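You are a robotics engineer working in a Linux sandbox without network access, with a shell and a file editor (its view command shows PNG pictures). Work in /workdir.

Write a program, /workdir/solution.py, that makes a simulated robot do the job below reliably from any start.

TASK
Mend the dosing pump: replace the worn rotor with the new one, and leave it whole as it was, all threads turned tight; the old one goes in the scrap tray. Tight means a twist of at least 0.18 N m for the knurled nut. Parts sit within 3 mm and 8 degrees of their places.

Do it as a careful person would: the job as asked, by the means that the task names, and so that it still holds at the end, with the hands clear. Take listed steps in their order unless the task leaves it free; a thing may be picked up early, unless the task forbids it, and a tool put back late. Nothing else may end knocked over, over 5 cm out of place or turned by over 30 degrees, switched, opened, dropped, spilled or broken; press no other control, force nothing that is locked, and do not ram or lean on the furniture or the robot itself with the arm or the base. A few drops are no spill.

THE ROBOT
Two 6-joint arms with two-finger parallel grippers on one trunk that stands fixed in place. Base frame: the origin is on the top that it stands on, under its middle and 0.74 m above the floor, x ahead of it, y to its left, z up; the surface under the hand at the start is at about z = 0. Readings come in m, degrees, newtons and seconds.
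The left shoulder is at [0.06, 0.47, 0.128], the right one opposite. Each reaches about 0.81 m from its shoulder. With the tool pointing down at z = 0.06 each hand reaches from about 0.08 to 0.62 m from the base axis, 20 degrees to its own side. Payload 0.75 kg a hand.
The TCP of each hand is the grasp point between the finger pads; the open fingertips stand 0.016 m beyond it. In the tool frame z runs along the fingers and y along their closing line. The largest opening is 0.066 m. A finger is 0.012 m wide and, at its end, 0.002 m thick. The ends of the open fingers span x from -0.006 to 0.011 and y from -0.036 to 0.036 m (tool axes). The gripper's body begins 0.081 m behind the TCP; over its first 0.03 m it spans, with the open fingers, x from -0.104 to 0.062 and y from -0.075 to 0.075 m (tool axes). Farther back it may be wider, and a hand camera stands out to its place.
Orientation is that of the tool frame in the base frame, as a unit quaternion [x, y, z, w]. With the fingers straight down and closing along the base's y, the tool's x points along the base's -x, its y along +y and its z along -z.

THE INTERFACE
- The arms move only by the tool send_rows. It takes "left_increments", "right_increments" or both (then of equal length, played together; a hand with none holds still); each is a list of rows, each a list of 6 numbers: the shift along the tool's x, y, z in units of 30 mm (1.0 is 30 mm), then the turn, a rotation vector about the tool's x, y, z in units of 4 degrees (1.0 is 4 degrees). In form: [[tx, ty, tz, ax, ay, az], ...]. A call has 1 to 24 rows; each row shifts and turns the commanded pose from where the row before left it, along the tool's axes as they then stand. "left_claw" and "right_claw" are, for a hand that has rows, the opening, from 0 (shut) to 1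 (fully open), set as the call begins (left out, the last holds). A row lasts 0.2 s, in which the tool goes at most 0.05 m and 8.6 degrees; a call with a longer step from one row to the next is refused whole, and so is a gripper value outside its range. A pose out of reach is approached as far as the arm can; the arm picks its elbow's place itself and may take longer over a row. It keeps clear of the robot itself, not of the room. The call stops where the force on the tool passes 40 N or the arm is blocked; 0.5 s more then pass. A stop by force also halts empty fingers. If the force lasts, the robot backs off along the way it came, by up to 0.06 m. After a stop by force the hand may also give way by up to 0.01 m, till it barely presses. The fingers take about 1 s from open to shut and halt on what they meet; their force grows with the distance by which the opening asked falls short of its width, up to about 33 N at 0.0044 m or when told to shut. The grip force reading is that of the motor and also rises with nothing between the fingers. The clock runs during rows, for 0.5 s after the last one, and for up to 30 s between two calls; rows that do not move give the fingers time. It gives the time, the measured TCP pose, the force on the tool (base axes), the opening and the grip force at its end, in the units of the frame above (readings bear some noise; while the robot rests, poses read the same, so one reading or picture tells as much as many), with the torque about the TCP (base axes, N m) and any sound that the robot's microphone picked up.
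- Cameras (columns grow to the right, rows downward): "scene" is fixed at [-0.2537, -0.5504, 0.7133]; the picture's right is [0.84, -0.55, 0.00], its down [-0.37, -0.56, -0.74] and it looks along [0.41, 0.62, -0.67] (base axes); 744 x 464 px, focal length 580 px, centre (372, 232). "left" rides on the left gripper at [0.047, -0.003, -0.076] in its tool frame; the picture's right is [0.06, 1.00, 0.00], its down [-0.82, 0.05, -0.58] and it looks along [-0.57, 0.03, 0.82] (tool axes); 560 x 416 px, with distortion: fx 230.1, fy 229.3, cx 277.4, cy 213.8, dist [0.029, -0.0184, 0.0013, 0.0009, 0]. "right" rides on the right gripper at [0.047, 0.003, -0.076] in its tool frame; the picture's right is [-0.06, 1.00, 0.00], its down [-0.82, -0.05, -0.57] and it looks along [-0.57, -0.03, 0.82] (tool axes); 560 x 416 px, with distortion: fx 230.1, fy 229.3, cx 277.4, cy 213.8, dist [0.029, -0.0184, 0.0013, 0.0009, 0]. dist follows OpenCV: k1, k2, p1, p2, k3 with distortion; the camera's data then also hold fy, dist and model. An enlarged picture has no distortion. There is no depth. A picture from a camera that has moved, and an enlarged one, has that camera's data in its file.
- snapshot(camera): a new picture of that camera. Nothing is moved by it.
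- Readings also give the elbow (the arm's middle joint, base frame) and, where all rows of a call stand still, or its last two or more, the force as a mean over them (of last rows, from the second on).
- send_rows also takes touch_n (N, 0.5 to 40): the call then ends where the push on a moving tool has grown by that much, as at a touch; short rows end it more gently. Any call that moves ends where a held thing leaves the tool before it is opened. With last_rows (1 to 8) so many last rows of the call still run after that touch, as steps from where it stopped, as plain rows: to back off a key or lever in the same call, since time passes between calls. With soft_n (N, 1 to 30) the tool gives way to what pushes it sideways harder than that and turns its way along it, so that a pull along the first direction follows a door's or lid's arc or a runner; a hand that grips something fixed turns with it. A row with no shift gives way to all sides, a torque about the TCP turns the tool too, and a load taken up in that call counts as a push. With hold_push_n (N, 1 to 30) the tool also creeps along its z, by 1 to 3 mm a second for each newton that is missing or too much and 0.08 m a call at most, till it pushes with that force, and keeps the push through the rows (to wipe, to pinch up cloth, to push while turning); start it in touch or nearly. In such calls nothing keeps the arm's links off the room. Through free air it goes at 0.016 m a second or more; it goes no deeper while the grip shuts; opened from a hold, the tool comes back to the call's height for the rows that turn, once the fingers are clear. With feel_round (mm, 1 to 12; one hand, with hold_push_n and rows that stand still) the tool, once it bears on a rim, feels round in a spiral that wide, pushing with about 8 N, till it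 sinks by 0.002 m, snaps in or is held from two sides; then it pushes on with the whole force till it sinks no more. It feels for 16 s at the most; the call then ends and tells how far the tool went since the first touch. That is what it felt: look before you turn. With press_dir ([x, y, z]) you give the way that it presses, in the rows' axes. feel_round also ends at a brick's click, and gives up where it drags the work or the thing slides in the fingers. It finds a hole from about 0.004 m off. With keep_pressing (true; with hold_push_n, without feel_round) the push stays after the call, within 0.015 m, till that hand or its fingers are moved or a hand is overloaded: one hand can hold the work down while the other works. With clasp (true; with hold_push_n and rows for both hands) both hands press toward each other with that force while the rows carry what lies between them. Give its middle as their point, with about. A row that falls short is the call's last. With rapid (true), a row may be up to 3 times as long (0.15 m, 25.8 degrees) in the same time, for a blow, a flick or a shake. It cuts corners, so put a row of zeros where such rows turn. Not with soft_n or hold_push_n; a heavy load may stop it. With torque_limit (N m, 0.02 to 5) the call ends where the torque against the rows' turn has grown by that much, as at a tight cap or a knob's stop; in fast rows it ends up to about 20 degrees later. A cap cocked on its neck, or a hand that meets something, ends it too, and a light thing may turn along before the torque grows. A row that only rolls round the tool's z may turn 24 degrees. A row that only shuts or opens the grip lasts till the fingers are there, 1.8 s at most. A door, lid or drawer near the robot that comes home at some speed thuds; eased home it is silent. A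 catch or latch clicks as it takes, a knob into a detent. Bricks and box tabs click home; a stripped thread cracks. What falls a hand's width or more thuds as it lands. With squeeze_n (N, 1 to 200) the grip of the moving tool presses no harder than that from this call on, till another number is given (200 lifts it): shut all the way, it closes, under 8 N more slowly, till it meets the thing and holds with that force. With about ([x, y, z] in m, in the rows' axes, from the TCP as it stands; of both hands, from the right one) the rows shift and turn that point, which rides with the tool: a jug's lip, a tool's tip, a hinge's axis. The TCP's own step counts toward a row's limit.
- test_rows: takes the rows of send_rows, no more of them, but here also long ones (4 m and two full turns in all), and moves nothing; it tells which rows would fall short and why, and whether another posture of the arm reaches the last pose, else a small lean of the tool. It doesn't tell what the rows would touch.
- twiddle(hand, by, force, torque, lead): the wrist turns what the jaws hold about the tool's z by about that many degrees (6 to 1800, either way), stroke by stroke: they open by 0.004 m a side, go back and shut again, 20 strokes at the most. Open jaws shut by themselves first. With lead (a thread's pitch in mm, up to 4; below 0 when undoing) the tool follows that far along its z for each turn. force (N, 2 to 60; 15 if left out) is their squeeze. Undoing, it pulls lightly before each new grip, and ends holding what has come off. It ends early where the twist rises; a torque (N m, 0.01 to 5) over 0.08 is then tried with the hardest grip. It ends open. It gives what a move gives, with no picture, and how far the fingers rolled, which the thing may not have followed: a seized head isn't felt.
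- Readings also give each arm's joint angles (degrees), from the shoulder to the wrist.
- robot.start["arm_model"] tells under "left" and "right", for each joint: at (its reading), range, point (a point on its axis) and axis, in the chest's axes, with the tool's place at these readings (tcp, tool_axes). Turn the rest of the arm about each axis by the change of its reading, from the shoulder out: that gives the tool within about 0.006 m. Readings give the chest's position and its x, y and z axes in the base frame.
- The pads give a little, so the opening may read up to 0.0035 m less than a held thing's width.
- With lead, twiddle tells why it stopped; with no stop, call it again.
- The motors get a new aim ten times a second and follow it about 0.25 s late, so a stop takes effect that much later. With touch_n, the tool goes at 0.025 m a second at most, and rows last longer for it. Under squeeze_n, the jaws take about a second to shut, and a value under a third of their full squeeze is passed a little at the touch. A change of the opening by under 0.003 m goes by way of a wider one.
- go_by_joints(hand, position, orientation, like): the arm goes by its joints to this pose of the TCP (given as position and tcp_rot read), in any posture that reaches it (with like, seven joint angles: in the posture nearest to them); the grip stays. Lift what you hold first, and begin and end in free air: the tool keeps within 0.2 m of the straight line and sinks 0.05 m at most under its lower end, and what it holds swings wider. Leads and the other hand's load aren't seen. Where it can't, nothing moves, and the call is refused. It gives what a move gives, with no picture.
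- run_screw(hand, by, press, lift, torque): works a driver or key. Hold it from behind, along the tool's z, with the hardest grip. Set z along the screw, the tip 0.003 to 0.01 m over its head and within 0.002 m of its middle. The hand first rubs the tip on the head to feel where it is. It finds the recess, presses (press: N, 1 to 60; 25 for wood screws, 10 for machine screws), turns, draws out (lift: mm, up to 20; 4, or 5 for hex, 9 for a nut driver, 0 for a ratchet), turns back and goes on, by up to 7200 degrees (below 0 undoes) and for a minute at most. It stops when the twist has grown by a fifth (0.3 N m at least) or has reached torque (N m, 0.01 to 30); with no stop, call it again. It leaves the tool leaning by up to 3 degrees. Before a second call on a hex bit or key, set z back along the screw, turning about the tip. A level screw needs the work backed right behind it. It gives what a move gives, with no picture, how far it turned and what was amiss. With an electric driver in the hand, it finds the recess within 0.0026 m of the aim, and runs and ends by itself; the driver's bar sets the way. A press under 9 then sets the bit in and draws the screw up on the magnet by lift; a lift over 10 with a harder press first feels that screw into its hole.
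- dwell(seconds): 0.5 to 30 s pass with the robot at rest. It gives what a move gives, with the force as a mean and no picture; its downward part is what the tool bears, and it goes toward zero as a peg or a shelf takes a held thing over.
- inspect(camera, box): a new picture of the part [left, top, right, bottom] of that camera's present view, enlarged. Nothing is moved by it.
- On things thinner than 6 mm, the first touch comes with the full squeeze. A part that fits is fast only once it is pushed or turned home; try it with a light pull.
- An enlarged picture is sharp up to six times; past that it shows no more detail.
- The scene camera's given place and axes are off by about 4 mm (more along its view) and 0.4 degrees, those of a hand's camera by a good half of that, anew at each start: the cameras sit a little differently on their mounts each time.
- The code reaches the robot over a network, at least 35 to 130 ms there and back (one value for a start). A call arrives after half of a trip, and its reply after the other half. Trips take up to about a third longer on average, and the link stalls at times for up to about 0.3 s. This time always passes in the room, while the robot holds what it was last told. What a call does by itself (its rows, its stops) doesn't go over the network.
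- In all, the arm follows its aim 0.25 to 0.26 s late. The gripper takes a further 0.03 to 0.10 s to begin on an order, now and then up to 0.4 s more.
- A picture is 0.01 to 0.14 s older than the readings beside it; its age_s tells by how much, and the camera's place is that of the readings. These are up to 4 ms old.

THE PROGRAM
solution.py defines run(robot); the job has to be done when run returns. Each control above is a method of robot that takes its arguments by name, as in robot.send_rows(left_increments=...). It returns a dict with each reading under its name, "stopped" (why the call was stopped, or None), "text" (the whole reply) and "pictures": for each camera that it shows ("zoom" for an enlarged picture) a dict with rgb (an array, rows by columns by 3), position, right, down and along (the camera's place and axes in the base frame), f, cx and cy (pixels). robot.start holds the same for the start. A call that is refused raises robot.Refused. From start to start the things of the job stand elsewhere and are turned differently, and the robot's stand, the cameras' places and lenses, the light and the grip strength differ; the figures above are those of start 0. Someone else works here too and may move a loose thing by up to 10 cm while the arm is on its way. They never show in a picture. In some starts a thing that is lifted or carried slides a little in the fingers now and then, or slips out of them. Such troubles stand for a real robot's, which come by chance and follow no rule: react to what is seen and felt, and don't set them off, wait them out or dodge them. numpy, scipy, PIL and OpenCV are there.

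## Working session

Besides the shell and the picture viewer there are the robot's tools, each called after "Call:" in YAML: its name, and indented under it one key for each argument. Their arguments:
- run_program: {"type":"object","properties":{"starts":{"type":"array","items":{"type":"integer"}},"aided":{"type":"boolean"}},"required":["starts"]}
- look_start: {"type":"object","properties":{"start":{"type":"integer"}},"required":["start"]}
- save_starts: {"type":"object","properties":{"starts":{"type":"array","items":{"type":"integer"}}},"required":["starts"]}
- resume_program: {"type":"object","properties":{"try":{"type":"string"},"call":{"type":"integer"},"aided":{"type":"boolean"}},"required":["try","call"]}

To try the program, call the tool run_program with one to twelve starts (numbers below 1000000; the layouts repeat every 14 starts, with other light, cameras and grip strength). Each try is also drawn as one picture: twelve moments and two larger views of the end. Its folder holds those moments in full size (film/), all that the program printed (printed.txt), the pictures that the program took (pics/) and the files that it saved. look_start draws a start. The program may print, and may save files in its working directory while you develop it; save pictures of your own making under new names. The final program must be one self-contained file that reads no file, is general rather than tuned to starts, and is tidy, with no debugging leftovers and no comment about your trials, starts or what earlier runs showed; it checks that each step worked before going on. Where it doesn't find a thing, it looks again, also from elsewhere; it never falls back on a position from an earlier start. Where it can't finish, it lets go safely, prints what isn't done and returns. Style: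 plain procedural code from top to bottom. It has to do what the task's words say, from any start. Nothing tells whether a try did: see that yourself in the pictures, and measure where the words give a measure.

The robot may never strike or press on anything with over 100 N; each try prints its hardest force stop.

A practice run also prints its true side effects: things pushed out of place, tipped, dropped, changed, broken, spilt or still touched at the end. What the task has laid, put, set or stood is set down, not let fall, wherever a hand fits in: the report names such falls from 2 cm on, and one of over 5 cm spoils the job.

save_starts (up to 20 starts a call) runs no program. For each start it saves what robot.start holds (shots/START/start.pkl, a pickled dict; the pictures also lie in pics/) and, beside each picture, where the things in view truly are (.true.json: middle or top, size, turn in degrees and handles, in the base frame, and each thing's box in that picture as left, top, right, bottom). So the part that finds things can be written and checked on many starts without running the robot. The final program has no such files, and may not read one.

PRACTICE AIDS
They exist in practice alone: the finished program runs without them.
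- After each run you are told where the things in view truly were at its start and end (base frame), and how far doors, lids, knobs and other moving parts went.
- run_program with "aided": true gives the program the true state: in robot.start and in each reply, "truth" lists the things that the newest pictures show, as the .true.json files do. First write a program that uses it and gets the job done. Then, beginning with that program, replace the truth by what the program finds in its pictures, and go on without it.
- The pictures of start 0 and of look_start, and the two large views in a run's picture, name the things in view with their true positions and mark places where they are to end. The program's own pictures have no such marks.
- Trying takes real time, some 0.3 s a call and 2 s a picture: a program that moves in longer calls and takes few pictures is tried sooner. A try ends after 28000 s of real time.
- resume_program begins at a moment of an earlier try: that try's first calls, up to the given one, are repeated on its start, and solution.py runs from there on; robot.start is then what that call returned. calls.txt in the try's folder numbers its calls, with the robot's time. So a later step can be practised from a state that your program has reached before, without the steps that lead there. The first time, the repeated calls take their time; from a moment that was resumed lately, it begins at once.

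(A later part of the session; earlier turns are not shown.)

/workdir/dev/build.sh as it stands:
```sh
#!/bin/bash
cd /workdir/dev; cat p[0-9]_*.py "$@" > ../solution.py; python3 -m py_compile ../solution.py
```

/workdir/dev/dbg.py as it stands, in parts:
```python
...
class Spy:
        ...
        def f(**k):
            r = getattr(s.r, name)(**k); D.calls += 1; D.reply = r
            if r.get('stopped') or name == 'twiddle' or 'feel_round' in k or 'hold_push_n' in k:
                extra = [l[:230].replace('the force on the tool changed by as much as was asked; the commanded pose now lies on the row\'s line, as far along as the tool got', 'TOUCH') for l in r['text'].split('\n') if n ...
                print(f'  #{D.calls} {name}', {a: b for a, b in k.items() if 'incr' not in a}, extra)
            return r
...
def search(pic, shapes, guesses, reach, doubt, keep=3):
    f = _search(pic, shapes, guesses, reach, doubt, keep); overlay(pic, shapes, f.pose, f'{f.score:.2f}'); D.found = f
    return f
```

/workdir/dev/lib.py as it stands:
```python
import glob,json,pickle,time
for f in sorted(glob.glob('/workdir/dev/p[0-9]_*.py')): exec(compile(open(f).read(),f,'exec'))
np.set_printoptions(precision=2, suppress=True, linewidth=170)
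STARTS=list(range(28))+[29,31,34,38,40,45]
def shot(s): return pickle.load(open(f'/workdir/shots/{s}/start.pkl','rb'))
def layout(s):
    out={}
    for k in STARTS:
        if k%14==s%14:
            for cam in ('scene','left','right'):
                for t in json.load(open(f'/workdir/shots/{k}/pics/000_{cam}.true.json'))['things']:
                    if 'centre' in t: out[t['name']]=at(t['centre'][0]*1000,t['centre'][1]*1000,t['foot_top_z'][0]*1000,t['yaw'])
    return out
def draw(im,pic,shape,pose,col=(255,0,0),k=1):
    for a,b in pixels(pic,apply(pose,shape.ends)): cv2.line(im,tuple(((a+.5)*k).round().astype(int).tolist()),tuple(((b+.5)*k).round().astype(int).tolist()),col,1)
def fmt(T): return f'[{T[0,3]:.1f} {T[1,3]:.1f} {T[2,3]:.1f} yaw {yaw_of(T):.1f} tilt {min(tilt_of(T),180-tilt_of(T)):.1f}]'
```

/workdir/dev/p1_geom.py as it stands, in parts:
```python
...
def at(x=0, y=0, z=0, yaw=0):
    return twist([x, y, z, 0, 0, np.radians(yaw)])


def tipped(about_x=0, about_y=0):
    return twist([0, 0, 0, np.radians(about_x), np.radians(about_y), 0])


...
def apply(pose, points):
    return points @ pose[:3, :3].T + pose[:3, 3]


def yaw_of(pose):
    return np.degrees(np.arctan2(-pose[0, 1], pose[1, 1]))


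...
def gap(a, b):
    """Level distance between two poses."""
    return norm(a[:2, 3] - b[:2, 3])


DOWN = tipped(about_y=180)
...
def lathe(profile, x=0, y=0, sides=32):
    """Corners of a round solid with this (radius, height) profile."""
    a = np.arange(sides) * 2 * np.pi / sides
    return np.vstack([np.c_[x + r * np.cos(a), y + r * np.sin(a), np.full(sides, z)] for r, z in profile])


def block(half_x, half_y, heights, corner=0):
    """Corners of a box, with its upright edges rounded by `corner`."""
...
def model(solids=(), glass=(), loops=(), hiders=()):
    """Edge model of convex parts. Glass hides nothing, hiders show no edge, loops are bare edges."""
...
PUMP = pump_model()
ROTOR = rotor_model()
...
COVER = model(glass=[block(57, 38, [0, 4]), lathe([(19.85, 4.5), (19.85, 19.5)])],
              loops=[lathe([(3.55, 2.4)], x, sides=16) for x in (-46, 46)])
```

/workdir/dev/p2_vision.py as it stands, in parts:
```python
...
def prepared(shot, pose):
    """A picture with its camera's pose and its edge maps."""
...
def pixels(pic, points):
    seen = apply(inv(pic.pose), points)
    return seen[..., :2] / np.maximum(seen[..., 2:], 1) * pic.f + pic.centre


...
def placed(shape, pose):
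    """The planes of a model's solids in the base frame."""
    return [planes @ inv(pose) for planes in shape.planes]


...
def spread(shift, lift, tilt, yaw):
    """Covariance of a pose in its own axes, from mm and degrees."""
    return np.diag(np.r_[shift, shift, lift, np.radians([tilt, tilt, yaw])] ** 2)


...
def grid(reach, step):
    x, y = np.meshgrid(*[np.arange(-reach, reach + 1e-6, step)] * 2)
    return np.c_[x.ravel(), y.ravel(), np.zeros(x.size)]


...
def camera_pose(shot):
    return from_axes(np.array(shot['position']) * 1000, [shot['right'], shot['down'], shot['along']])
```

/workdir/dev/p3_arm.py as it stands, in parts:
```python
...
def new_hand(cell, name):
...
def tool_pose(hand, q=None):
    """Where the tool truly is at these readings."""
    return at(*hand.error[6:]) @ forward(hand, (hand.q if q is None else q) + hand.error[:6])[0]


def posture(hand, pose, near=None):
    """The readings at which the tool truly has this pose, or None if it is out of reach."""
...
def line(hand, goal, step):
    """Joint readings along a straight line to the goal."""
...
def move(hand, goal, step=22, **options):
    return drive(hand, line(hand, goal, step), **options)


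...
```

```bash
cd /workdir/dev; kill -- -$(cat /tmp/bash_jobs.1000/211db5aa0fed/pid); cat > t11.py <<'E'
exec(open('lib.py').read())
import sys
LEAFLET = model([np.array([[x, y, z] for x in (-210, 210) for y, z in ((-96.5, 0), (96.5, 0), (52, 265))])])
SCRAP = model([block(74.5, 74.5, [0, 29], 10)]); SPARES = model([block(99.5, 99.5, [0, 13], 10)])
MAST = model([lathe([(45, 0), (45, 35)], sides=12), lathe([(30, 35), (26, 75)], sides=8), apply(at(30) @ tipped(0, -18), lathe([(16, 0), (16, 600)], sides=8))])
KNOB = model([lathe([(6.9, 0), (6.9, 20)], sides=16), lathe([(12.5, 20), (12.5, 31)], sides=24)])
def frame(hx, hy, z):
    return np.array([[hx * a, hy * b, z] for a, b in ((1, .6), (1, -.6), (-1, .6), (-1, -.6), (.6, 1), (-.6, 1), (.6, -1), (-.6, -1))])
def like(*colour):
    hue = np.diff(np.log(colour))
    return lambda logs: np.exp(-4 * ((np.diff(logs) - hue) ** 2).sum(-1) / (hue ** 2).sum())
dark = lambda logs: -logs.mean(-1)
def spot(pic, th, middle, reach):
    tint = cv2.GaussianBlur(th.tint(np.log(pic.rgb + 8)).astype(np.float32), (0, 0), 1)
    radius = norm(th.outside[:, :2], axis=1).max()
    spots = middle + grid(reach, th.step)
    uv = pixels(pic, spots + [0, 0, th.inside[:, 2].mean()])
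    spots = spots[((uv > 0) & (uv < pic.size)).all(1)]
    poses, scores = [], []
    for yaw in np.arange(0, th.sym, np.degrees(th.step / norm(th.inside[:, :2], axis=1).max())):
        a, b = (np.sort(cv2.remap(tint, pixels(pic, apply(at(yaw=yaw), p) + spots[:, None]).astype(np.float32), None, cv2.INTER_LINEAR, borderMode=cv2.BORDER_REPLICATE)) for p in (th.inside, th.outside))
        score = a[:, a.shape[1] // 4] - b[:, -1 - b.shape[1] // 4] + a.mean(1) - b.mean(1)
        for k in np.argsort(-score)[:40]: poses.append(at(*spots[k], yaw)); scores.append(score[k])
    best = []
    for k in np.argsort(scores)[::-1]:
        if all(gap(poses[k], p) > 4*th.step for _, p in best): best.append((scores[k], poses[k]))
        if len(best) == 6: break
    return best
face = at(y=-22.25, z=132.5) @ tipped(60.7)
TH={'dosing pump':Record(shapes=[(PUMP,at()),(COVER,at(z=84)),(KNOB,at(46,0,88)),(KNOB,at(-46,0,88))],sym=180,turns=(0,180),step=5,tint=dark,
   inside=np.vstack([lathe([(5,116)],x,sides=3) for x in(-46,46)]),outside=np.vstack([lathe([(24,116)],x,sides=6) for x in(-46,46)])),
 'dosing pump leaflet':Record(shapes=[(LEAFLET,at())],sym=360,turns=(-3,0,3),step=14,tint=lambda l:l.mean(-1),inside=apply(face,np.vstack([frame(198,140,0),frame(150,100,0)])),outside=apply(face,frame(230,172,0))),
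 'scrap tray':Record(shapes=[(SCRAP,at())],sym=90,turns=(-4,0,4),step=8,tint=like(210,72,68),inside=frame(64,64,15),outside=frame(92,92,15)),
 'spares tray':Record(shapes=[(SPARES,at())],sym=90,turns=(-4,0,4),step=8,tint=like(235,195,62),inside=frame(90,90,7),outside=frame(112,112,7)),
 'new rotor':Record(shapes=[(ROTOR,at())],sym=180,turns=(-12,0,12),step=4.5,tint=like(70,115,205),inside=np.vstack([frame(8,3,26),[[15,0,16],[-15,0,16]]]),outside=frame(38,24,18)),
}
for name in sys.argv[1].split(','):
  th=TH[name]; print(name)
  for s in (STARTS if len(sys.argv)<3 else eval(sys.argv[2])):
    p=shot(s)['pictures']['scene']; pic=prepared(p,camera_pose(p)); L=layout(s)
    t=time.time(); tries=spot(pic,th,np.array([100,0,4. if name=='new rotor' else 0]),400); t=time.time()-t
    pic.hiders=placed(MAST,at())
    fs=[search(pic,th.shapes,[T@at(yaw=y) for y in th.turns],1.5*th.step,spread(10,3,0.4,4)) for _,T in tries]
    k=int(np.argmax([f.score for f in fs])) if name!='new rotor' else 0; f=fs[k]
    other=[(a,g.score) for (a,_),g in zip(tries,fs) if gap(g.pose,f.pose)>30]+[(0,0)]
    e=inv(L[name])@f.pose if name in L else None; sym=360 if 'pump' in name else th.sym
    print(s,f'{t:.1f}s r{k} tint {tries[k][0]:.2f}/{other[0][0]:.2f} fit {f.score:.2f}/{max([o[1] for o in other]):.2f}',fmt(f.pose) if e is None else f'err {norm(e[:3,3]):.0f} {(yaw_of(e)+sym/2)%sym-sym/2:.0f}',flush=True)
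E
export OMP_NUM_THREADS=1 OPENBLAS_NUM_THREADS=1; (python3 t11.py 'dosing pump' > o1.txt &  python3 t11.py 'dosing pump leaflet' > o2.txt; wait); paste o1.txt o2.txt
```

```text
dosing pump	dosing pump leaflet
0 2.0s r3 tint 1.56/1.87 fit 0.27/0.17 err 10 -178	0 1.5s r2 tint 1.57/1.65 fit 0.35/0.22 err 452 -177
1 2.1s r1 tint 1.53/1.59 fit 0.32/0.16 err 13 2	1 0.9s r5 tint 1.07/1.73 fit 0.21/0.20 err 33 -15
2 2.1s r3 tint 1.37/1.65 fit 0.23/0.21 err 43 1	2 1.2s r3 tint 1.16/1.37 fit 0.18/0.16 err 505 130
3 2.6s r3 tint 1.27/1.49 fit 0.41/0.15 err 4 179	3 1.0s r5 tint 1.05/1.32 fit 0.24/0.22 [169.9 179.5 0.0 yaw 26.3 tilt 0.0]
4 2.5s r2 tint 1.36/1.39 fit 0.21/0.18 err 287 -129	4 1.4s r1 tint 1.27/1.58 fit 0.29/0.24 err 487 -174
5 3.0s r0 tint 1.77/1.60 fit 0.31/0.29 err 11 -0	5 1.0s r5 tint 1.30/1.90 fit 0.23/0.21 err 138 -150
6 2.9s r3 tint 1.46/1.62 fit 0.33/0.19 err 22 2	6 1.6s r3 tint 1.45/1.77 fit 0.22/0.20 [101.6 172.0 0.5 yaw -164.8 tilt 0.0]
7 2.0s r0 tint 1.82/1.81 fit 0.29/0.20 err 14 -180	7 1.8s r0 tint 1.59/1.48 fit 0.22/0.18 err 430 -27
8 2.3s r1 tint 1.88/1.95 fit 0.23/0.21 err 292 80	8 1.8s r2 tint 1.28/1.42 fit 0.23/0.22 err 355 30
9 1.9s r4 tint 1.85/2.05 fit 0.31/0.21 err 20 0	9 1.6s r5 tint 1.44/1.81 fit 0.29/0.27 err 119 156
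10 2.4s r0 tint 1.42/1.40 fit 0.24/0.22 err 68 -84	10 1.6s r1 tint 1.26/1.41 fit 0.39/0.32 [166.0 -363.0 0.3 yaw -44.2 tilt 0.1]
11 2.3s r1 tint 1.98/2.29 fit 0.38/0.26 err 25 2	11 1.5s r1 tint 1.69/1.89 fit 0.34/0.21 err 349 46
12 2.6s r5 tint 1.98/2.58 fit 0.36/0.20 err 24 -1	12 1.3s r4 tint 1.55/1.77 fit 0.24/0.22 [-156.7 116.6 -0.1 yaw 74.5 tilt 0.1]
13 2.1s r1 tint 1.69/1.71 fit 0.34/0.23 err 17 1	13 1.7s r5 tint 1.20/1.56 fit 0.24/0.22 err 372 -89
14 1.8s r0 tint 1.97/1.86 fit 0.19/0.19 err 281 2	14 1.7s r2 tint 1.64/1.96 fit 0.27/0.19 err 471 178
15 2.1s r1 tint 1.77/1.87 fit 0.32/0.21 err 31 179	15 1.4s r5 tint 1.05/1.61 fit 0.32/0.23 err 277 -105
16 2.9s r3 tint 1.62/1.99 fit 0.29/0.16 err 21 176	16 1.7s r4 tint 1.37/1.53 fit 0.24/0.23 err 376 -39
17 2.4s r2 tint 1.60/1.68 fit 0.25/0.18 err 26 -179	17 1.4s r4 tint 1.42/1.59 fit 0.18/0.14 [87.9 257.1 0.2 yaw 35.5 tilt 0.0]
18 3.1s r1 tint 1.69/1.77 fit 0.21/0.21 err 306 12	18 1.4s r5 tint 1.17/1.85 fit 0.32/0.27 err 568 55
19 2.5s r1 tint 1.53/1.57 fit 0.24/0.20 err 19 1	19 1.0s r2 tint 1.05/1.11 fit 0.22/0.21 err 133 59
20 2.7s r0 tint 1.72/1.63 fit 0.31/0.19 err 20 -180	20 1.2s r1 tint 1.25/1.53 fit 0.30/0.19 [453.0 -20.5 0.4 yaw 91.4 tilt 0.1]
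21 1.9s r4 tint 1.70/1.91 fit 0.59/0.17 err 11 -0	21 1.6s r2 tint 1.41/1.55 fit 0.19/0.18 err 293 -41
22 2.5s r3 tint 1.43/2.26 fit 0.39/0.21 err 12 2	22 1.3s r3 tint 1.43/1.58 fit 0.22/0.20 err 468 -63
23 2.2s r0 tint 2.03/1.55 fit 0.25/0.22 err 276 -173	23 1.7s r0 tint 1.74/1.71 fit 0.26/0.22 err 350 -40
24 2.3s r3 tint 1.53/1.90 fit 0.24/0.21 err 36 77	24 1.5s r4 tint 1.06/1.44 fit 0.27/0.25 [-194.7 58.9 -0.2 yaw -43.8 tilt 0.0]
25 2.0s r3 tint 1.49/1.93 fit 0.52/0.26 err 16 -1	25 1.7s r2 tint 1.38/1.62 fit 0.24/0.23 err 87 138
26 2.2s r4 tint 1.64/1.92 fit 0.22/0.19 err 475 134	26 1.3s r5 tint 1.41/1.55 fit 0.41/0.27 [-247.4 84.7 -0.2 yaw -92.8 tilt 0.0]
27 2.9s r2 tint 1.60/1.88 fit 0.19/0.16 err 212 -31	27 1.1s r3 tint 1.32/1.76 fit 0.23/0.17 err 307 -38
29 2.7s r0 tint 2.15/2.08 fit 0.21/0.12 err 230 -119	29 1.0s r1 tint 1.27/1.84 fit 0.31/0.23 err 113 180
31 2.8s r3 tint 1.92/2.25 fit 0.30/0.22 err 6 -1	31 1.2s r3 tint 1.44/1.63 fit 0.53/0.23 [243.3 377.9 -0.2 yaw -89.8 tilt 0.1]
34 2.5s r2 tint 1.59/1.84 fit 0.55/0.20 err 6 -0	34 1.0s r2 tint 1.32/1.84 fit 0.31/0.28 [59.1 277.9 0.2 yaw -88.0 tilt 0.0]
38 2.8s r0 tint 1.62/1.51 fit 0.34/0.21 err 30 179	38 1.1s r4 tint 1.08/1.30 fit 0.59/0.35 [-170.7 12.0 -0.3 yaw 90.0 tilt 0.1]
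40 3.0s r3 tint 1.31/1.42 fit 0.20/0.16 err 248 10	40 1.7s r1 tint 1.22/1.34 fit 0.34/0.28 [-230.8 77.7 -0.4 yaw -92.5 tilt 0.0]
45 2.8s r2 tint 1.81/1.87 fit 0.23/0.21 err 120 -2	45 1.8s r2 tint 1.82/2.27 fit 0.31/0.30 [59.4 135.5 -0.2 yaw -53.1 tilt 0.0]
```

```bash
cd /workdir/dev; cat > x12.py <<'E'
def run(robot):
    robot = Spy(robot)
    cell = Record(robot=robot)
    cell.hands = [new_hand(cell, n) for n in ('left', 'right')]
    for hand, side in zip(cell.hands, (1, -1)):
        T = tool_pose(hand)
        move(hand, at(*T[:2, 3], 330, yaw_of(T)) @ DOWN, step=35)
        move(hand, at(290, 450 * side, 320, -110 * side) @ DOWN, step=35)
    out = dict(truth=[])
    r = robot.snapshot(camera='scene'); out['scene'] = r['pictures']['scene']; out['truth'] += r['truth']
    for hand in cell.hands:
        r = robot.inspect(camera=hand.name, box=[0, 0, 560, 416]); out[hand.name] = r['pictures']['zoom']; out['truth'] += r['truth']
        out[hand.name + '_tool'] = tool_pose(hand)
    out['start_truth'] = robot.start['truth']
    pickle.dump(out, open('parked.pkl', 'wb'))
E
./build.sh dbg.py x12.py
```

```text
(no output)
```

Call:
run_program:
  starts: [0,1,2,3,4,5,6,8,10,12,17,26]
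  aided: true

```text
start 0: the program crashed; ended at 0 s after 0 calls; force stops 0; side effects: none; picture: runs/021_start0/film.png
truly, at the start (base frame, m): dosing pump middle [0.133, 0.001, 0.05], turned -91.0 degrees; new rotor middle [0.183, 0.191, 0.02], turned -15.0 degrees; pump cover middle [0.133, 0.001, 0.094], turned -91.0 degrees; knurled nut middle [0.134, 0.047, 0.104], turned -91.0 degrees; knurled nut middle [0.133, -0.045, 0.104], turned -91.0 degrees; worn rotor middle [0.133, 0.001, 0.082], turned -91.0 degrees; scrap tray top [0.11, -0.239, 0.004], turned -113.0 degrees; dosing pump leaflet middle [0.373, -0.095, 0.133], turned -93.0 degrees; scrap tray middle [0.11, -0.239, 0.015], turned -113.0 degrees; spares tray middle [0.123, 0.287, 0.007], turned -98.0 degrees
truly, at the end (base frame, m): dosing pump middle [0.133, 0.001, 0.05], turned -91.0 degrees; new rotor middle [0.183, 0.191, 0.02], turned -15.0 degrees; pump cover middle [0.133, 0.001, 0.094], turned -91.0 degrees; knurled nut middle [0.134, 0.047, 0.104], turned -91.0 degrees; knurled nut middle [0.133, -0.045, 0.104], turned -91.0 degrees; worn rotor middle [0.133, 0.001, 0.082], turned -91.0 degrees; scrap tray top [0.11, -0.239, 0.004], turned -113.0 degrees; dosing pump leaflet middle [0.373, -0.095, 0.133], turned -93.0 degrees; scrap tray middle [0.11, -0.239, 0.015], turned -113.0 degrees; spares tray middle [0.123, 0.287, 0.007], turned -98.0 degrees
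Traceback (most recent call last):
  File "solution.py", line 557, in run
    move(hand, at(*T[:2, 3], 330, yaw_of(T)) @ DOWN, step=35)
    ~~~~^^^^^^^^^^^^^^^^^^^^^^^^^^^^^^^^^^^^^^^^^^^^^^^^^^^^^
  File "solution.py", line 436, in move
    return drive(hand, line(hand, goal, step), **options)
                       ~~~~^^^^^^^^^^^^^^^^^^
  File "solution.py", line 422, in line
    raise Trouble(f'a pose is out of the reach of the {hand.name} hand')
<run_path>.Trouble: a pose is out of the reach of the left hand

start 1: the program ran to its end; ended at 13 s after 7 calls; force stops 0; side effects: none; picture: runs/021_start1/film.png
truly, at the start (base frame, m): dosing pump middle [0.16, 0.123, 0.05], turned -86.0 degrees; new rotor middle [0.063, 0.103, 0.016], turned -84.0 degrees; pump cover middle [0.16, 0.123, 0.094], turned -86.0 degrees; knurled nut middle [0.157, 0.169, 0.104], turned -86.0 degrees; knurled nut middle [0.164, 0.077, 0.104], turned -86.0 degrees; worn rotor middle [0.16, 0.123, 0.082], turned -86.0 degrees; scrap tray top [0.147, -0.176, 0.004], turned -104.0 degrees; spares tray middle [0.25, 0.378, 0.007], turned -67.0 degrees; scrap tray middle [0.147, -0.176, 0.015], turned -104.0 degrees
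truly, at the end (base frame, m): dosing pump middle [0.16, 0.123, 0.05], turned -86.0 degrees; new rotor middle [0.063, 0.103, 0.016], turned -84.0 degrees; pump cover middle [0.16, 0.123, 0.094], turned -86.0 degrees; knurled nut middle [0.157, 0.169, 0.104], turned -86.0 degrees; knurled nut middle [0.164, 0.077, 0.104], turned -86.0 degrees; worn rotor middle [0.16, 0.123, 0.082], turned -86.0 degrees; scrap tray top [0.147, -0.176, 0.004], turned -104.0 degrees; spares tray middle [0.25, 0.378, 0.007], turned -67.0 degrees; scrap tray middle [0.147, -0.176, 0.015], turned -104.0 degrees

start 2: the program crashed; ended at 10 s after 3 calls; force stops 0; side effects: none; picture: runs/021_start2/film.png
truly, at the start (base frame, m): dosing pump middle [0.155, 0.002, 0.05], turned -87.0 degrees; new rotor middle [0.13, 0.276, 0.02], turned -150.0 degrees; pump cover middle [0.155, 0.002, 0.094], turned -87.0 degrees; knurled nut middle [0.153, 0.048, 0.104], turned -87.0 degrees; knurled nut middle [0.158, -0.044, 0.104], turned -87.0 degrees; worn rotor middle [0.155, 0.002, 0.082], turned -87.0 degrees; scrap tray top [0.163, -0.217, 0.004], turned -108.0 degrees; dosing pump leaflet middle [0.394, -0.037, 0.133], turned -91.0 degrees; scrap tray middle [0.163, -0.217, 0.015], turned -108.0 degrees; spares tray middle [0.109, 0.272, 0.007], turned -99.0 degrees
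truly, at the end (base frame, m): dosing pump middle [0.155, 0.002, 0.05], turned -87.0 degrees; new rotor middle [0.13, 0.276, 0.02], turned -150.0 degrees; pump cover middle [0.155, 0.002, 0.094], turned -87.0 degrees; knurled nut middle [0.153, 0.048, 0.104], turned -87.0 degrees; knurled nut middle [0.158, -0.044, 0.104], turned -87.0 degrees; worn rotor middle [0.155, 0.002, 0.082], turned -87.0 degrees; scrap tray top [0.163, -0.217, 0.004], turned -108.0 degrees; dosing pump leaflet middle [0.394, -0.037, 0.133], turned -91.0 degrees; scrap tray middle [0.163, -0.217, 0.015], turned -108.0 degrees; spares tray middle [0.109, 0.272, 0.007], turned -99.0 degrees
Traceback (most recent call last):
  File "solution.py", line 557, in run
    move(hand, at(*T[:2, 3], 330, yaw_of(T)) @ DOWN, step=35)
    ~~~~^^^^^^^^^^^^^^^^^^^^^^^^^^^^^^^^^^^^^^^^^^^^^^^^^^^^^
  File "solution.py", line 436, in move
    return drive(hand, line(hand, goal, step), **options)
                       ~~~~^^^^^^^^^^^^^^^^^^
  File "solution.py", line 422, in line
    raise Trouble(f'a pose is out of the reach of the {hand.name} hand')
<run_path>.Trouble: a pose is out of the reach of the right hand

start 3: the program crashed; ended at 10 s after 3 calls; force stops 0; side effects: none; picture: runs/021_start3/film.png
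truly, at the start (base frame, m): dosing pump middle [0.162, 0.021, 0.05], turned 76.0 degrees; pump cover middle [0.162, 0.021, 0.094], turned 76.0 degrees; knurled nut middle [0.151, -0.023, 0.104], turned 76.0 degrees; knurled nut middle [0.174, 0.066, 0.104], turned 76.0 degrees; worn rotor middle [0.162, 0.021, 0.082], turned 76.0 degrees; scrap tray top [0.081, 0.266, 0.004], turned 100.0 degrees; scrap tray middle [0.081, 0.266, 0.015], turned 100.0 degrees; spares tray middle [0.088, -0.266, 0.007], turned 104.0 degrees
truly, at the end (base frame, m): dosing pump middle [0.162, 0.021, 0.05], turned 76.0 degrees; pump cover middle [0.162, 0.021, 0.094], turned 76.0 degrees; knurled nut middle [0.151, -0.023, 0.104], turned 76.0 degrees; knurled nut middle [0.174, 0.066, 0.104], turned 76.0 degrees; worn rotor middle [0.162, 0.021, 0.082], turned 76.0 degrees; scrap tray top [0.081, 0.266, 0.004], turned 100.0 degrees; spares tray middle [0.088, -0.266, 0.007], turned 104.0 degrees; scrap tray middle [0.081, 0.266, 0.015], turned 100.0 degrees
Traceback (most recent call last):
  File "solution.py", line 557, in run
    move(hand, at(*T[:2, 3], 330, yaw_of(T)) @ DOWN, step=35)
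    ~~~~^^^^^^^^^^^^^^^^^^^^^^^^^^^^^^^^^^^^^^^^^^^^^^^^^^^^^
  File "solution.py", line 436, in move
    return drive(hand, line(hand, goal, step), **options)
                       ~~~~^^^^^^^^^^^^^^^^^^
  File "solution.py", line 422, in line
    raise Trouble(f'a pose is out of the reach of the {hand.name} hand')
<run_path>.Trouble: a pose is out of the reach of the right hand

start 4: the program crashed; ended at 0 s after 0 calls; force stops 0; side effects: none; picture: runs/021_start4/film.png
truly, at the start (base frame, m): dosing pump middle [0.165, -0.005, 0.05], turned -91.0 degrees; new rotor middle [0.183, 0.172, 0.02], turned 94.0 degrees; pump cover middle [0.165, -0.005, 0.094], turned -91.0 degrees; knurled nut middle [0.166, 0.041, 0.104], turned -91.0 degrees; knurled nut middle [0.165, -0.051, 0.104], turned -91.0 degrees; worn rotor middle [0.165, -0.005, 0.082], turned -91.0 degrees; scrap tray top [0.154, -0.222, 0.004], turned -89.0 degrees; dosing pump leaflet middle [0.408, -0.062, 0.133], turned -96.0 degrees; scrap tray middle [0.154, -0.222, 0.015], turned -89.0 degrees; spares tray middle [0.156, 0.247, 0.007], turned -96.0 degrees
truly, at the end (base frame, m): dosing pump middle [0.165, -0.005, 0.05], turned -91.0 degrees; new rotor middle [0.183, 0.172, 0.02], turned 94.0 degrees; pump cover middle [0.165, -0.005, 0.094], turned -91.0 degrees; knurled nut middle [0.166, 0.041, 0.104], turned -91.0 degrees; knurled nut middle [0.165, -0.051, 0.104], turned -91.0 degrees; worn rotor middle [0.165, -0.005, 0.082], turned -91.0 degrees; scrap tray top [0.154, -0.222, 0.004], turned -89.0 degrees; dosing pump leaflet middle [0.408, -0.062, 0.133], turned -96.0 degrees; scrap tray middle [0.154, -0.222, 0.015], turned -89.0 degrees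; spares tray middle [0.156, 0.247, 0.007], turned -96.0 degrees
Traceback (most recent call last):
  File "solution.py", line 557, in run
    move(hand, at(*T[:2, 3], 330, yaw_of(T)) @ DOWN, step=35)
    ~~~~^^^^^^^^^^^^^^^^^^^^^^^^^^^^^^^^^^^^^^^^^^^^^^^^^^^^^
  File "solution.py", line 436, in move
    return drive(hand, line(hand, goal, step), **options)
                       ~~~~^^^^^^^^^^^^^^^^^^
  File "solution.py", line 422, in line
    raise Trouble(f'a pose is out of the reach of the {hand.name} hand')
<run_path>.Trouble: a pose is out of the reach of the left hand

start 5: the program crashed; ended at 0 s after 0 calls; force stops 0; side effects: none; picture: runs/021_start5/film.png
truly, at the start (base frame, m): dosing pump middle [0.153, 0.001, 0.05], turned -72.0 degrees; new rotor middle [0.147, 0.226, 0.02], turned -155.0 degrees; pump cover middle [0.153, 0.001, 0.094], turned -72.0 degrees; knurled nut middle [0.139, 0.045, 0.104], turned -72.0 degrees; knurled nut middle [0.168, -0.043, 0.104], turned -72.0 degrees; worn rotor middle [0.153, 0.001, 0.082], turned -72.0 degrees; scrap tray top [0.127, -0.257, 0.004], turned -79.0 degrees; dosing pump leaflet middle [0.39, -0.09, 0.133], turned -78.0 degrees; scrap tray middle [0.127, -0.257, 0.015], turned -79.0 degrees; spares tray middle [0.081, 0.257, 0.007], turned -93.0 degrees
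truly, at the end (base frame, m): dosing pump middle [0.153, 0.001, 0.05], turned -72.0 degrees; new rotor middle [0.147, 0.226, 0.02], turned -155.0 degrees; pump cover middle [0.153, 0.001, 0.094], turned -72.0 degrees; knurled nut middle [0.139, 0.045, 0.104], turned -72.0 degrees; knurled nut middle [0.168, -0.043, 0.104], turned -72.0 degrees; worn rotor middle [0.153, 0.001, 0.082], turned -72.0 degrees; scrap tray top [0.127, -0.257, 0.004], turned -79.0 degrees; dosing pump leaflet middle [0.39, -0.09, 0.133], turned -78.0 degrees; scrap tray middle [0.127, -0.257, 0.015], turned -79.0 degrees; spares tray middle [0.081, 0.257, 0.007], turned -93.0 degrees
Traceback (most recent call last):
  File "solution.py", line 557, in run
    move(hand, at(*T[:2, 3], 330, yaw_of(T)) @ DOWN, step=35)
    ~~~~^^^^^^^^^^^^^^^^^^^^^^^^^^^^^^^^^^^^^^^^^^^^^^^^^^^^^
  File "solution.py", line 436, in move
    return drive(hand, line(hand, goal, step), **options)
                       ~~~~^^^^^^^^^^^^^^^^^^
  File "solution.py", line 422, in line
    raise Trouble(f'a pose is out of the reach of the {hand.name} hand')
<run_path>.Trouble: a pose is out of the reach of the left hand

start 6: the program ran to its end; ended at 14 s after 7 calls; force stops 0; side effects: none; picture: runs/021_start6/film.png
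truly, at the start (base frame, m): dosing pump middle [0.118, -0.117, 0.05], turned -92.0 degrees; new rotor middle [0.139, 0.131, 0.02], turned 121.0 degrees; pump cover middle [0.118, -0.117, 0.094], turned -92.0 degrees; knurled nut middle [0.12, -0.071, 0.104], turned -92.0 degrees; knurled nut middle [0.117, -0.163, 0.104], turned -92.0 degrees; worn rotor middle [0.118, -0.117, 0.082], turned -92.0 degrees; scrap tray top [0.243, -0.354, 0.004], turned -118.0 degrees; scrap tray middle [0.243, -0.354, 0.015], turned -118.0 degrees
truly, at the end (base frame, m): dosing pump middle [0.118, -0.117, 0.05], turned -92.0 degrees; new rotor middle [0.139, 0.131, 0.02], turned 121.0 degrees; pump cover middle [0.118, -0.117, 0.094], turned -92.0 degrees; knurled nut middle [0.12, -0.071, 0.104], turned -92.0 degrees; knurled nut middle [0.117, -0.163, 0.104], turned -92.0 degrees; worn rotor middle [0.118, -0.117, 0.082], turned -92.0 degrees; scrap tray top [0.243, -0.354, 0.004], turned -118.0 degrees; scrap tray middle [0.243, -0.354, 0.015], turned -118.0 degrees

start 8: the program crashed; ended at 0 s after 0 calls; force stops 0; side effects: none; picture: runs/021_start8/film.png
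truly, at the start (base frame, m): dosing pump middle [0.163, -0.018, 0.05], turned -114.0 degrees; new rotor middle [0.174, 0.333, 0.02], turned 113.0 degrees; pump cover middle [0.163, -0.018, 0.094], turned -114.0 degrees; knurled nut middle [0.182, 0.024, 0.104], turned -114.0 degrees; knurled nut middle [0.144, -0.06, 0.104], turned -114.0 degrees; worn rotor middle [0.163, -0.018, 0.082], turned -114.0 degrees; scrap tray top [0.076, -0.226, 0.004], turned -82.0 degrees; dosing pump leaflet middle [0.411, 0.052, 0.133], turned -94.0 degrees; spares tray middle [0.144, 0.253, 0.007], turned -69.0 degrees; scrap tray middle [0.076, -0.226, 0.015], turned -82.0 degrees
truly, at the end (base frame, m): dosing pump middle [0.163, -0.018, 0.05], turned -114.0 degrees; new rotor middle [0.174, 0.333, 0.02], turned 113.0 degrees; pump cover middle [0.163, -0.018, 0.094], turned -114.0 degrees; knurled nut middle [0.182, 0.024, 0.104], turned -114.0 degrees; knurled nut middle [0.144, -0.06, 0.104], turned -114.0 degrees; worn rotor middle [0.163, -0.018, 0.082], turned -114.0 degrees; scrap tray top [0.076, -0.226, 0.004], turned -82.0 degrees; dosing pump leaflet middle [0.411, 0.052, 0.133], turned -94.0 degrees; spares tray middle [0.144, 0.253, 0.007], turned -69.0 degrees; scrap tray middle [0.076, -0.226, 0.015], turned -82.0 degrees
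Traceback (most recent call last):
  File "solution.py", line 557, in run
    move(hand, at(*T[:2, 3], 330, yaw_of(T)) @ DOWN, step=35)
    ~~~~^^^^^^^^^^^^^^^^^^^^^^^^^^^^^^^^^^^^^^^^^^^^^^^^^^^^^
  File "solution.py", line 436, in move
    return drive(hand, line(hand, goal, step), **options)
                       ~~~~^^^^^^^^^^^^^^^^^^
  File "solution.py", line 422, in line
    raise Trouble(f'a pose is out of the reach of the {hand.name} hand')
<run_path>.Trouble: a pose is out of the reach of the left hand

start 10: the program crashed; ended at 10 s after 3 calls; force stops 0; side effects: none; picture: runs/021_start10/film.png
truly, at the start (base frame, m): dosing pump middle [0.157, 0.036, 0.05], turned 79.0 degrees; new rotor middle [0.038, -0.274, 0.02], turned 145.0 degrees; pump cover middle [0.157, 0.036, 0.094], turned 79.0 degrees; knurled nut middle [0.148, -0.009, 0.104], turned 79.0 degrees; knurled nut middle [0.166, 0.081, 0.104], turned 79.0 degrees; worn rotor middle [0.157, 0.036, 0.082], turned 79.0 degrees; scrap tray middle [0.064, 0.274, 0.015], turned 97.0 degrees; spares tray middle [0.103, -0.258, 0.007], turned 111.0 degrees
truly, at the end (base frame, m): dosing pump middle [0.157, 0.036, 0.05], turned 79.0 degrees; new rotor middle [0.038, -0.274, 0.02], turned 145.0 degrees; pump cover middle [0.157, 0.036, 0.094], turned 79.0 degrees; knurled nut middle [0.148, -0.009, 0.104], turned 79.0 degrees; knurled nut middle [0.166, 0.081, 0.104], turned 79.0 degrees; worn rotor middle [0.157, 0.036, 0.082], turned 79.0 degrees; spares tray middle [0.103, -0.258, 0.007], turned 111.0 degrees; scrap tray middle [0.064, 0.274, 0.015], turned 97.0 degrees
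Traceback (most recent call last):
  File "solution.py", line 557, in run
    move(hand, at(*T[:2, 3], 330, yaw_of(T)) @ DOWN, step=35)
    ~~~~^^^^^^^^^^^^^^^^^^^^^^^^^^^^^^^^^^^^^^^^^^^^^^^^^^^^^
  File "solution.py", line 436, in move
    return drive(hand, line(hand, goal, step), **options)
                       ~~~~^^^^^^^^^^^^^^^^^^
  File "solution.py", line 422, in line
    raise Trouble(f'a pose is out of the reach of the {hand.name} hand')
<run_path>.Trouble: a pose is out of the reach of the right hand

start 12: the program crashed; ended at 9 s after 3 calls; force stops 0; side effects: none; picture: runs/021_start12/film.png
truly, at the start (base frame, m): dosing pump middle [0.12, 0.039, 0.05], turned 91.0 degrees; new rotor middle [0.122, -0.251, 0.02], turned 137.0 degrees; pump cover middle [0.12, 0.039, 0.094], turned 91.0 degrees; knurled nut middle [0.12, -0.007, 0.104], turned 91.0 degrees; knurled nut middle [0.119, 0.085, 0.104], turned 91.0 degrees; worn rotor middle [0.12, 0.039, 0.082], turned 91.0 degrees; scrap tray top [0.12, 0.231, 0.004], turned 90.0 degrees; scrap tray middle [0.12, 0.231, 0.015], turned 90.0 degrees; spares tray middle [0.129, -0.247, 0.007], turned 71.0 degrees
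truly, at the end (base frame, m): dosing pump middle [0.12, 0.039, 0.05], turned 91.0 degrees; new rotor middle [0.122, -0.251, 0.02], turned 137.0 degrees; knurled nut middle [0.12, -0.007, 0.104], turned 91.0 degrees; scrap tray top [0.12, 0.231, 0.004], turned 90.0 degrees; spares tray middle [0.129, -0.247, 0.007], turned 71.0 degrees; scrap tray middle [0.12, 0.231, 0.015], turned 90.0 degrees
Traceback (most recent call last):
  File "solution.py", line 557, in run
    move(hand, at(*T[:2, 3], 330, yaw_of(T)) @ DOWN, step=35)
    ~~~~^^^^^^^^^^^^^^^^^^^^^^^^^^^^^^^^^^^^^^^^^^^^^^^^^^^^^
  File "solution.py", line 436, in move
    return drive(hand, line(hand, goal, step), **options)
                       ~~~~^^^^^^^^^^^^^^^^^^
  File "solution.py", line 422, in line
    raise Trouble(f'a pose is out of the reach of the {hand.name} hand')
<run_path>.Trouble: a pose is out of the reach of the right hand

start 17: the program crashed; ended at 9 s after 3 calls; force stops 0; side effects: none; picture: runs/021_start17/film.png
truly, at the start (base frame, m): dosing pump middle [0.162, 0.021, 0.05], turned 76.0 degrees; new rotor middle [0.141, -0.222, 0.02], turned 77.0 degrees; pump cover middle [0.162, 0.021, 0.094], turned 76.0 degrees; knurled nut middle [0.151, -0.023, 0.104], turned 76.0 degrees; knurled nut middle [0.174, 0.066, 0.104], turned 76.0 degrees; worn rotor middle [0.162, 0.021, 0.082], turned 76.0 degrees; scrap tray top [0.081, 0.266, 0.004], turned 100.0 degrees; scrap tray middle [0.081, 0.266, 0.015], turned 100.0 degrees; spares tray middle [0.088, -0.266, 0.007], turned 104.0 degrees
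truly, at the end (base frame, m): dosing pump middle [0.162, 0.021, 0.05], turned 76.0 degrees; new rotor middle [0.141, -0.222, 0.02], turned 77.0 degrees; pump cover middle [0.162, 0.021, 0.094], turned 76.0 degrees; knurled nut middle [0.151, -0.023, 0.104], turned 76.0 degrees; knurled nut middle [0.174, 0.066, 0.104], turned 76.0 degrees; worn rotor middle [0.162, 0.021, 0.082], turned 76.0 degrees; scrap tray top [0.081, 0.266, 0.004], turned 100.0 degrees; spares tray middle [0.088, -0.266, 0.007], turned 104.0 degrees; scrap tray middle [0.081, 0.266, 0.015], turned 100.0 degrees
Traceback (most recent call last):
  File "solution.py", line 557, in run
    move(hand, at(*T[:2, 3], 330, yaw_of(T)) @ DOWN, step=35)
    ~~~~^^^^^^^^^^^^^^^^^^^^^^^^^^^^^^^^^^^^^^^^^^^^^^^^^^^^^
  File "solution.py", line 436, in move
    return drive(hand, line(hand, goal, step), **options)
                       ~~~~^^^^^^^^^^^^^^^^^^
  File "solution.py", line 422, in line
    raise Trouble(f'a pose is out of the reach of the {hand.name} hand')
<run_path>.Trouble: a pose is out of the reach of the right hand

start 26: the program crashed; ended at 9 s after 3 calls; force stops 0; side effects: none; picture: runs/021_start26/film.png
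truly, at the start (base frame, m): dosing pump middle [0.12, 0.039, 0.05], turned 91.0 degrees; new rotor middle [0.122, -0.251, 0.02], turned 137.0 degrees; pump cover middle [0.12, 0.039, 0.094], turned 91.0 degrees; knurled nut middle [0.12, -0.007, 0.104], turned 91.0 degrees; knurled nut middle [0.119, 0.085, 0.104], turned 91.0 degrees; worn rotor middle [0.12, 0.039, 0.082], turned 91.0 degrees; scrap tray top [0.12, 0.231, 0.004], turned 90.0 degrees; scrap tray middle [0.12, 0.231, 0.015], turned 90.0 degrees; spares tray middle [0.129, -0.247, 0.007], turned 71.0 degrees
truly, at the end (base frame, m): dosing pump middle [0.12, 0.039, 0.05], turned 91.0 degrees; new rotor middle [0.122, -0.251, 0.02], turned 137.0 degrees; pump cover middle [0.12, 0.039, 0.094], turned 91.0 degrees; knurled nut middle [0.12, -0.007, 0.104], turned 91.0 degrees; knurled nut middle [0.119, 0.085, 0.104], turned 91.0 degrees; worn rotor middle [0.12, 0.039, 0.082], turned 91.0 degrees; spares tray middle [0.129, -0.247, 0.007], turned 71.0 degrees; scrap tray middle [0.12, 0.231, 0.015], turned 90.0 degrees
Traceback (most recent call last):
  File "solution.py", line 557, in run
    move(hand, at(*T[:2, 3], 330, yaw_of(T)) @ DOWN, step=35)
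    ~~~~^^^^^^^^^^^^^^^^^^^^^^^^^^^^^^^^^^^^^^^^^^^^^^^^^^^^^
  File "solution.py", line 436, in move
    return drive(hand, line(hand, goal, step), **options)
                       ~~~~^^^^^^^^^^^^^^^^^^
  File "solution.py", line 422, in line
    raise Trouble(f'a pose is out of the reach of the {hand.name} hand')
<run_path>.Trouble: a pose is out of the reach of the right hand
```

```bash
cd /workdir/dev; cat > t8.py <<'E'
exec(open('lib.py').read())
cell=Record(robot=Record(start=shot(0))); L=new_hand(cell,'left')
print(np.degrees(L.limits).round().tolist(), L.points.round().tolist())
for z in (20,34,116,150,165,200,240,270,300,330):
    ok=[r for r in range(60,700,5) if posture(L,at(60,470-r,z,-80)@DOWN) is not None]
    print(z,ok[0],ok[-1],np.degrees(posture(L,at(60,470-ok[-1],z,-80)@DOWN)).round(),np.degrees(posture(L,at(60,470-ok[0],z,-80)@DOWN)).round())
E
python3 t8.py
```

```text
[[-175.0, 175.0], [-104.0, 70.0], [2.0, 178.0], [-175.0, 175.0], [-105.0, 126.0], [-175.0, 175.0]] [[60.0, 470.0, 80.0], [60.0, 470.0, 128.0], [163.0, 334.0, 382.0], [280.0, 181.0, 437.0], [338.0, 104.0, 464.0], [337.0, 106.0, 359.0]]
20 120 595 [90. 64. 24.  0. 92. 10.] [ 90. -32. 162.   0.  50.  10.]
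34 105 595 [90. 65. 19.  0. 96. 10.] [ 90. -40. 163.   0.  57.  10.]
116 60 575 [ 90.  58.  17.   0. 105.  10.] [ 90. -63. 153.   0.  90.  10.]
150 60 560 [ 90.  51.  23.   0. 105.  10.] [ 90. -62. 147.   0.  96.  10.]
165 60 555 [ 90.  51.  21.   0. 108.  10.] [ 90. -62. 144.   0.  98.  10.]
200 60 540 [ 90.  48.  19.   0. 113.  10.] [ 90. -60. 137.   0. 104.  10.]
240 60 515 [ 90.  41.  24.   0. 115.  10.] [ 90. -58. 128.   0. 110.  10.]
270 60 495 [ 90.  37.  25.   0. 118.  10.] [ 90. -56. 121.   0. 114.  10.]
300 60 475 [ 90.  35.  22.   0. 123.  10.] [ 90. -53. 114.   0. 119.  10.]
330 60 440 [ 90.  26.  32.   0. 122.  10.] [ 90. -50. 107.   0. 123.  10.]
```

```bash
cd /workdir/dev
cat > x12.py <<'E'
def run(robot):
    robot = Spy(robot)
    cell = Record(robot=robot)
    cell.hands = [new_hand(cell, n) for n in ('left', 'right')]
    for hand, side in zip(cell.hands, (1, -1)):
        move(hand, at(280, 470 * side, 300, 0) @ DOWN, step=35)
    out = dict(truth=[])
    r = robot.snapshot(camera='scene'); out['scene'] = r['pictures']['scene']; out['truth'] += r['truth']
    for hand, side in zip(cell.hands, (1, -1)):
        move(hand, at(110, 260 * side, 260, 0) @ DOWN, step=35)
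        r = robot.inspect(camera=hand.name, box=[0, 0, 560, 416]); out[hand.name] = r['pictures']['zoom']; out['truth'] += r['truth']
        out[hand.name + '_tool'] = tool_pose(hand)
    pickle.dump(out, open('parked.pkl', 'wb'))
E
./build.sh dbg.py x12.py; cat > t8.py <<'E'
exec(open('lib.py').read())
for s in STARTS:
    cell=Record(robot=Record(start=shot(s)))
    for n,side in(('left',1),('right',-1)):
        H=new_hand(cell,n); H.q=line(H,at(280,470*side,300)@DOWN,35)[-1]; line(H,at(110,260*side,260)@DOWN,35)
print('ok')
E
python3 t8.py
```

```text
ok
```

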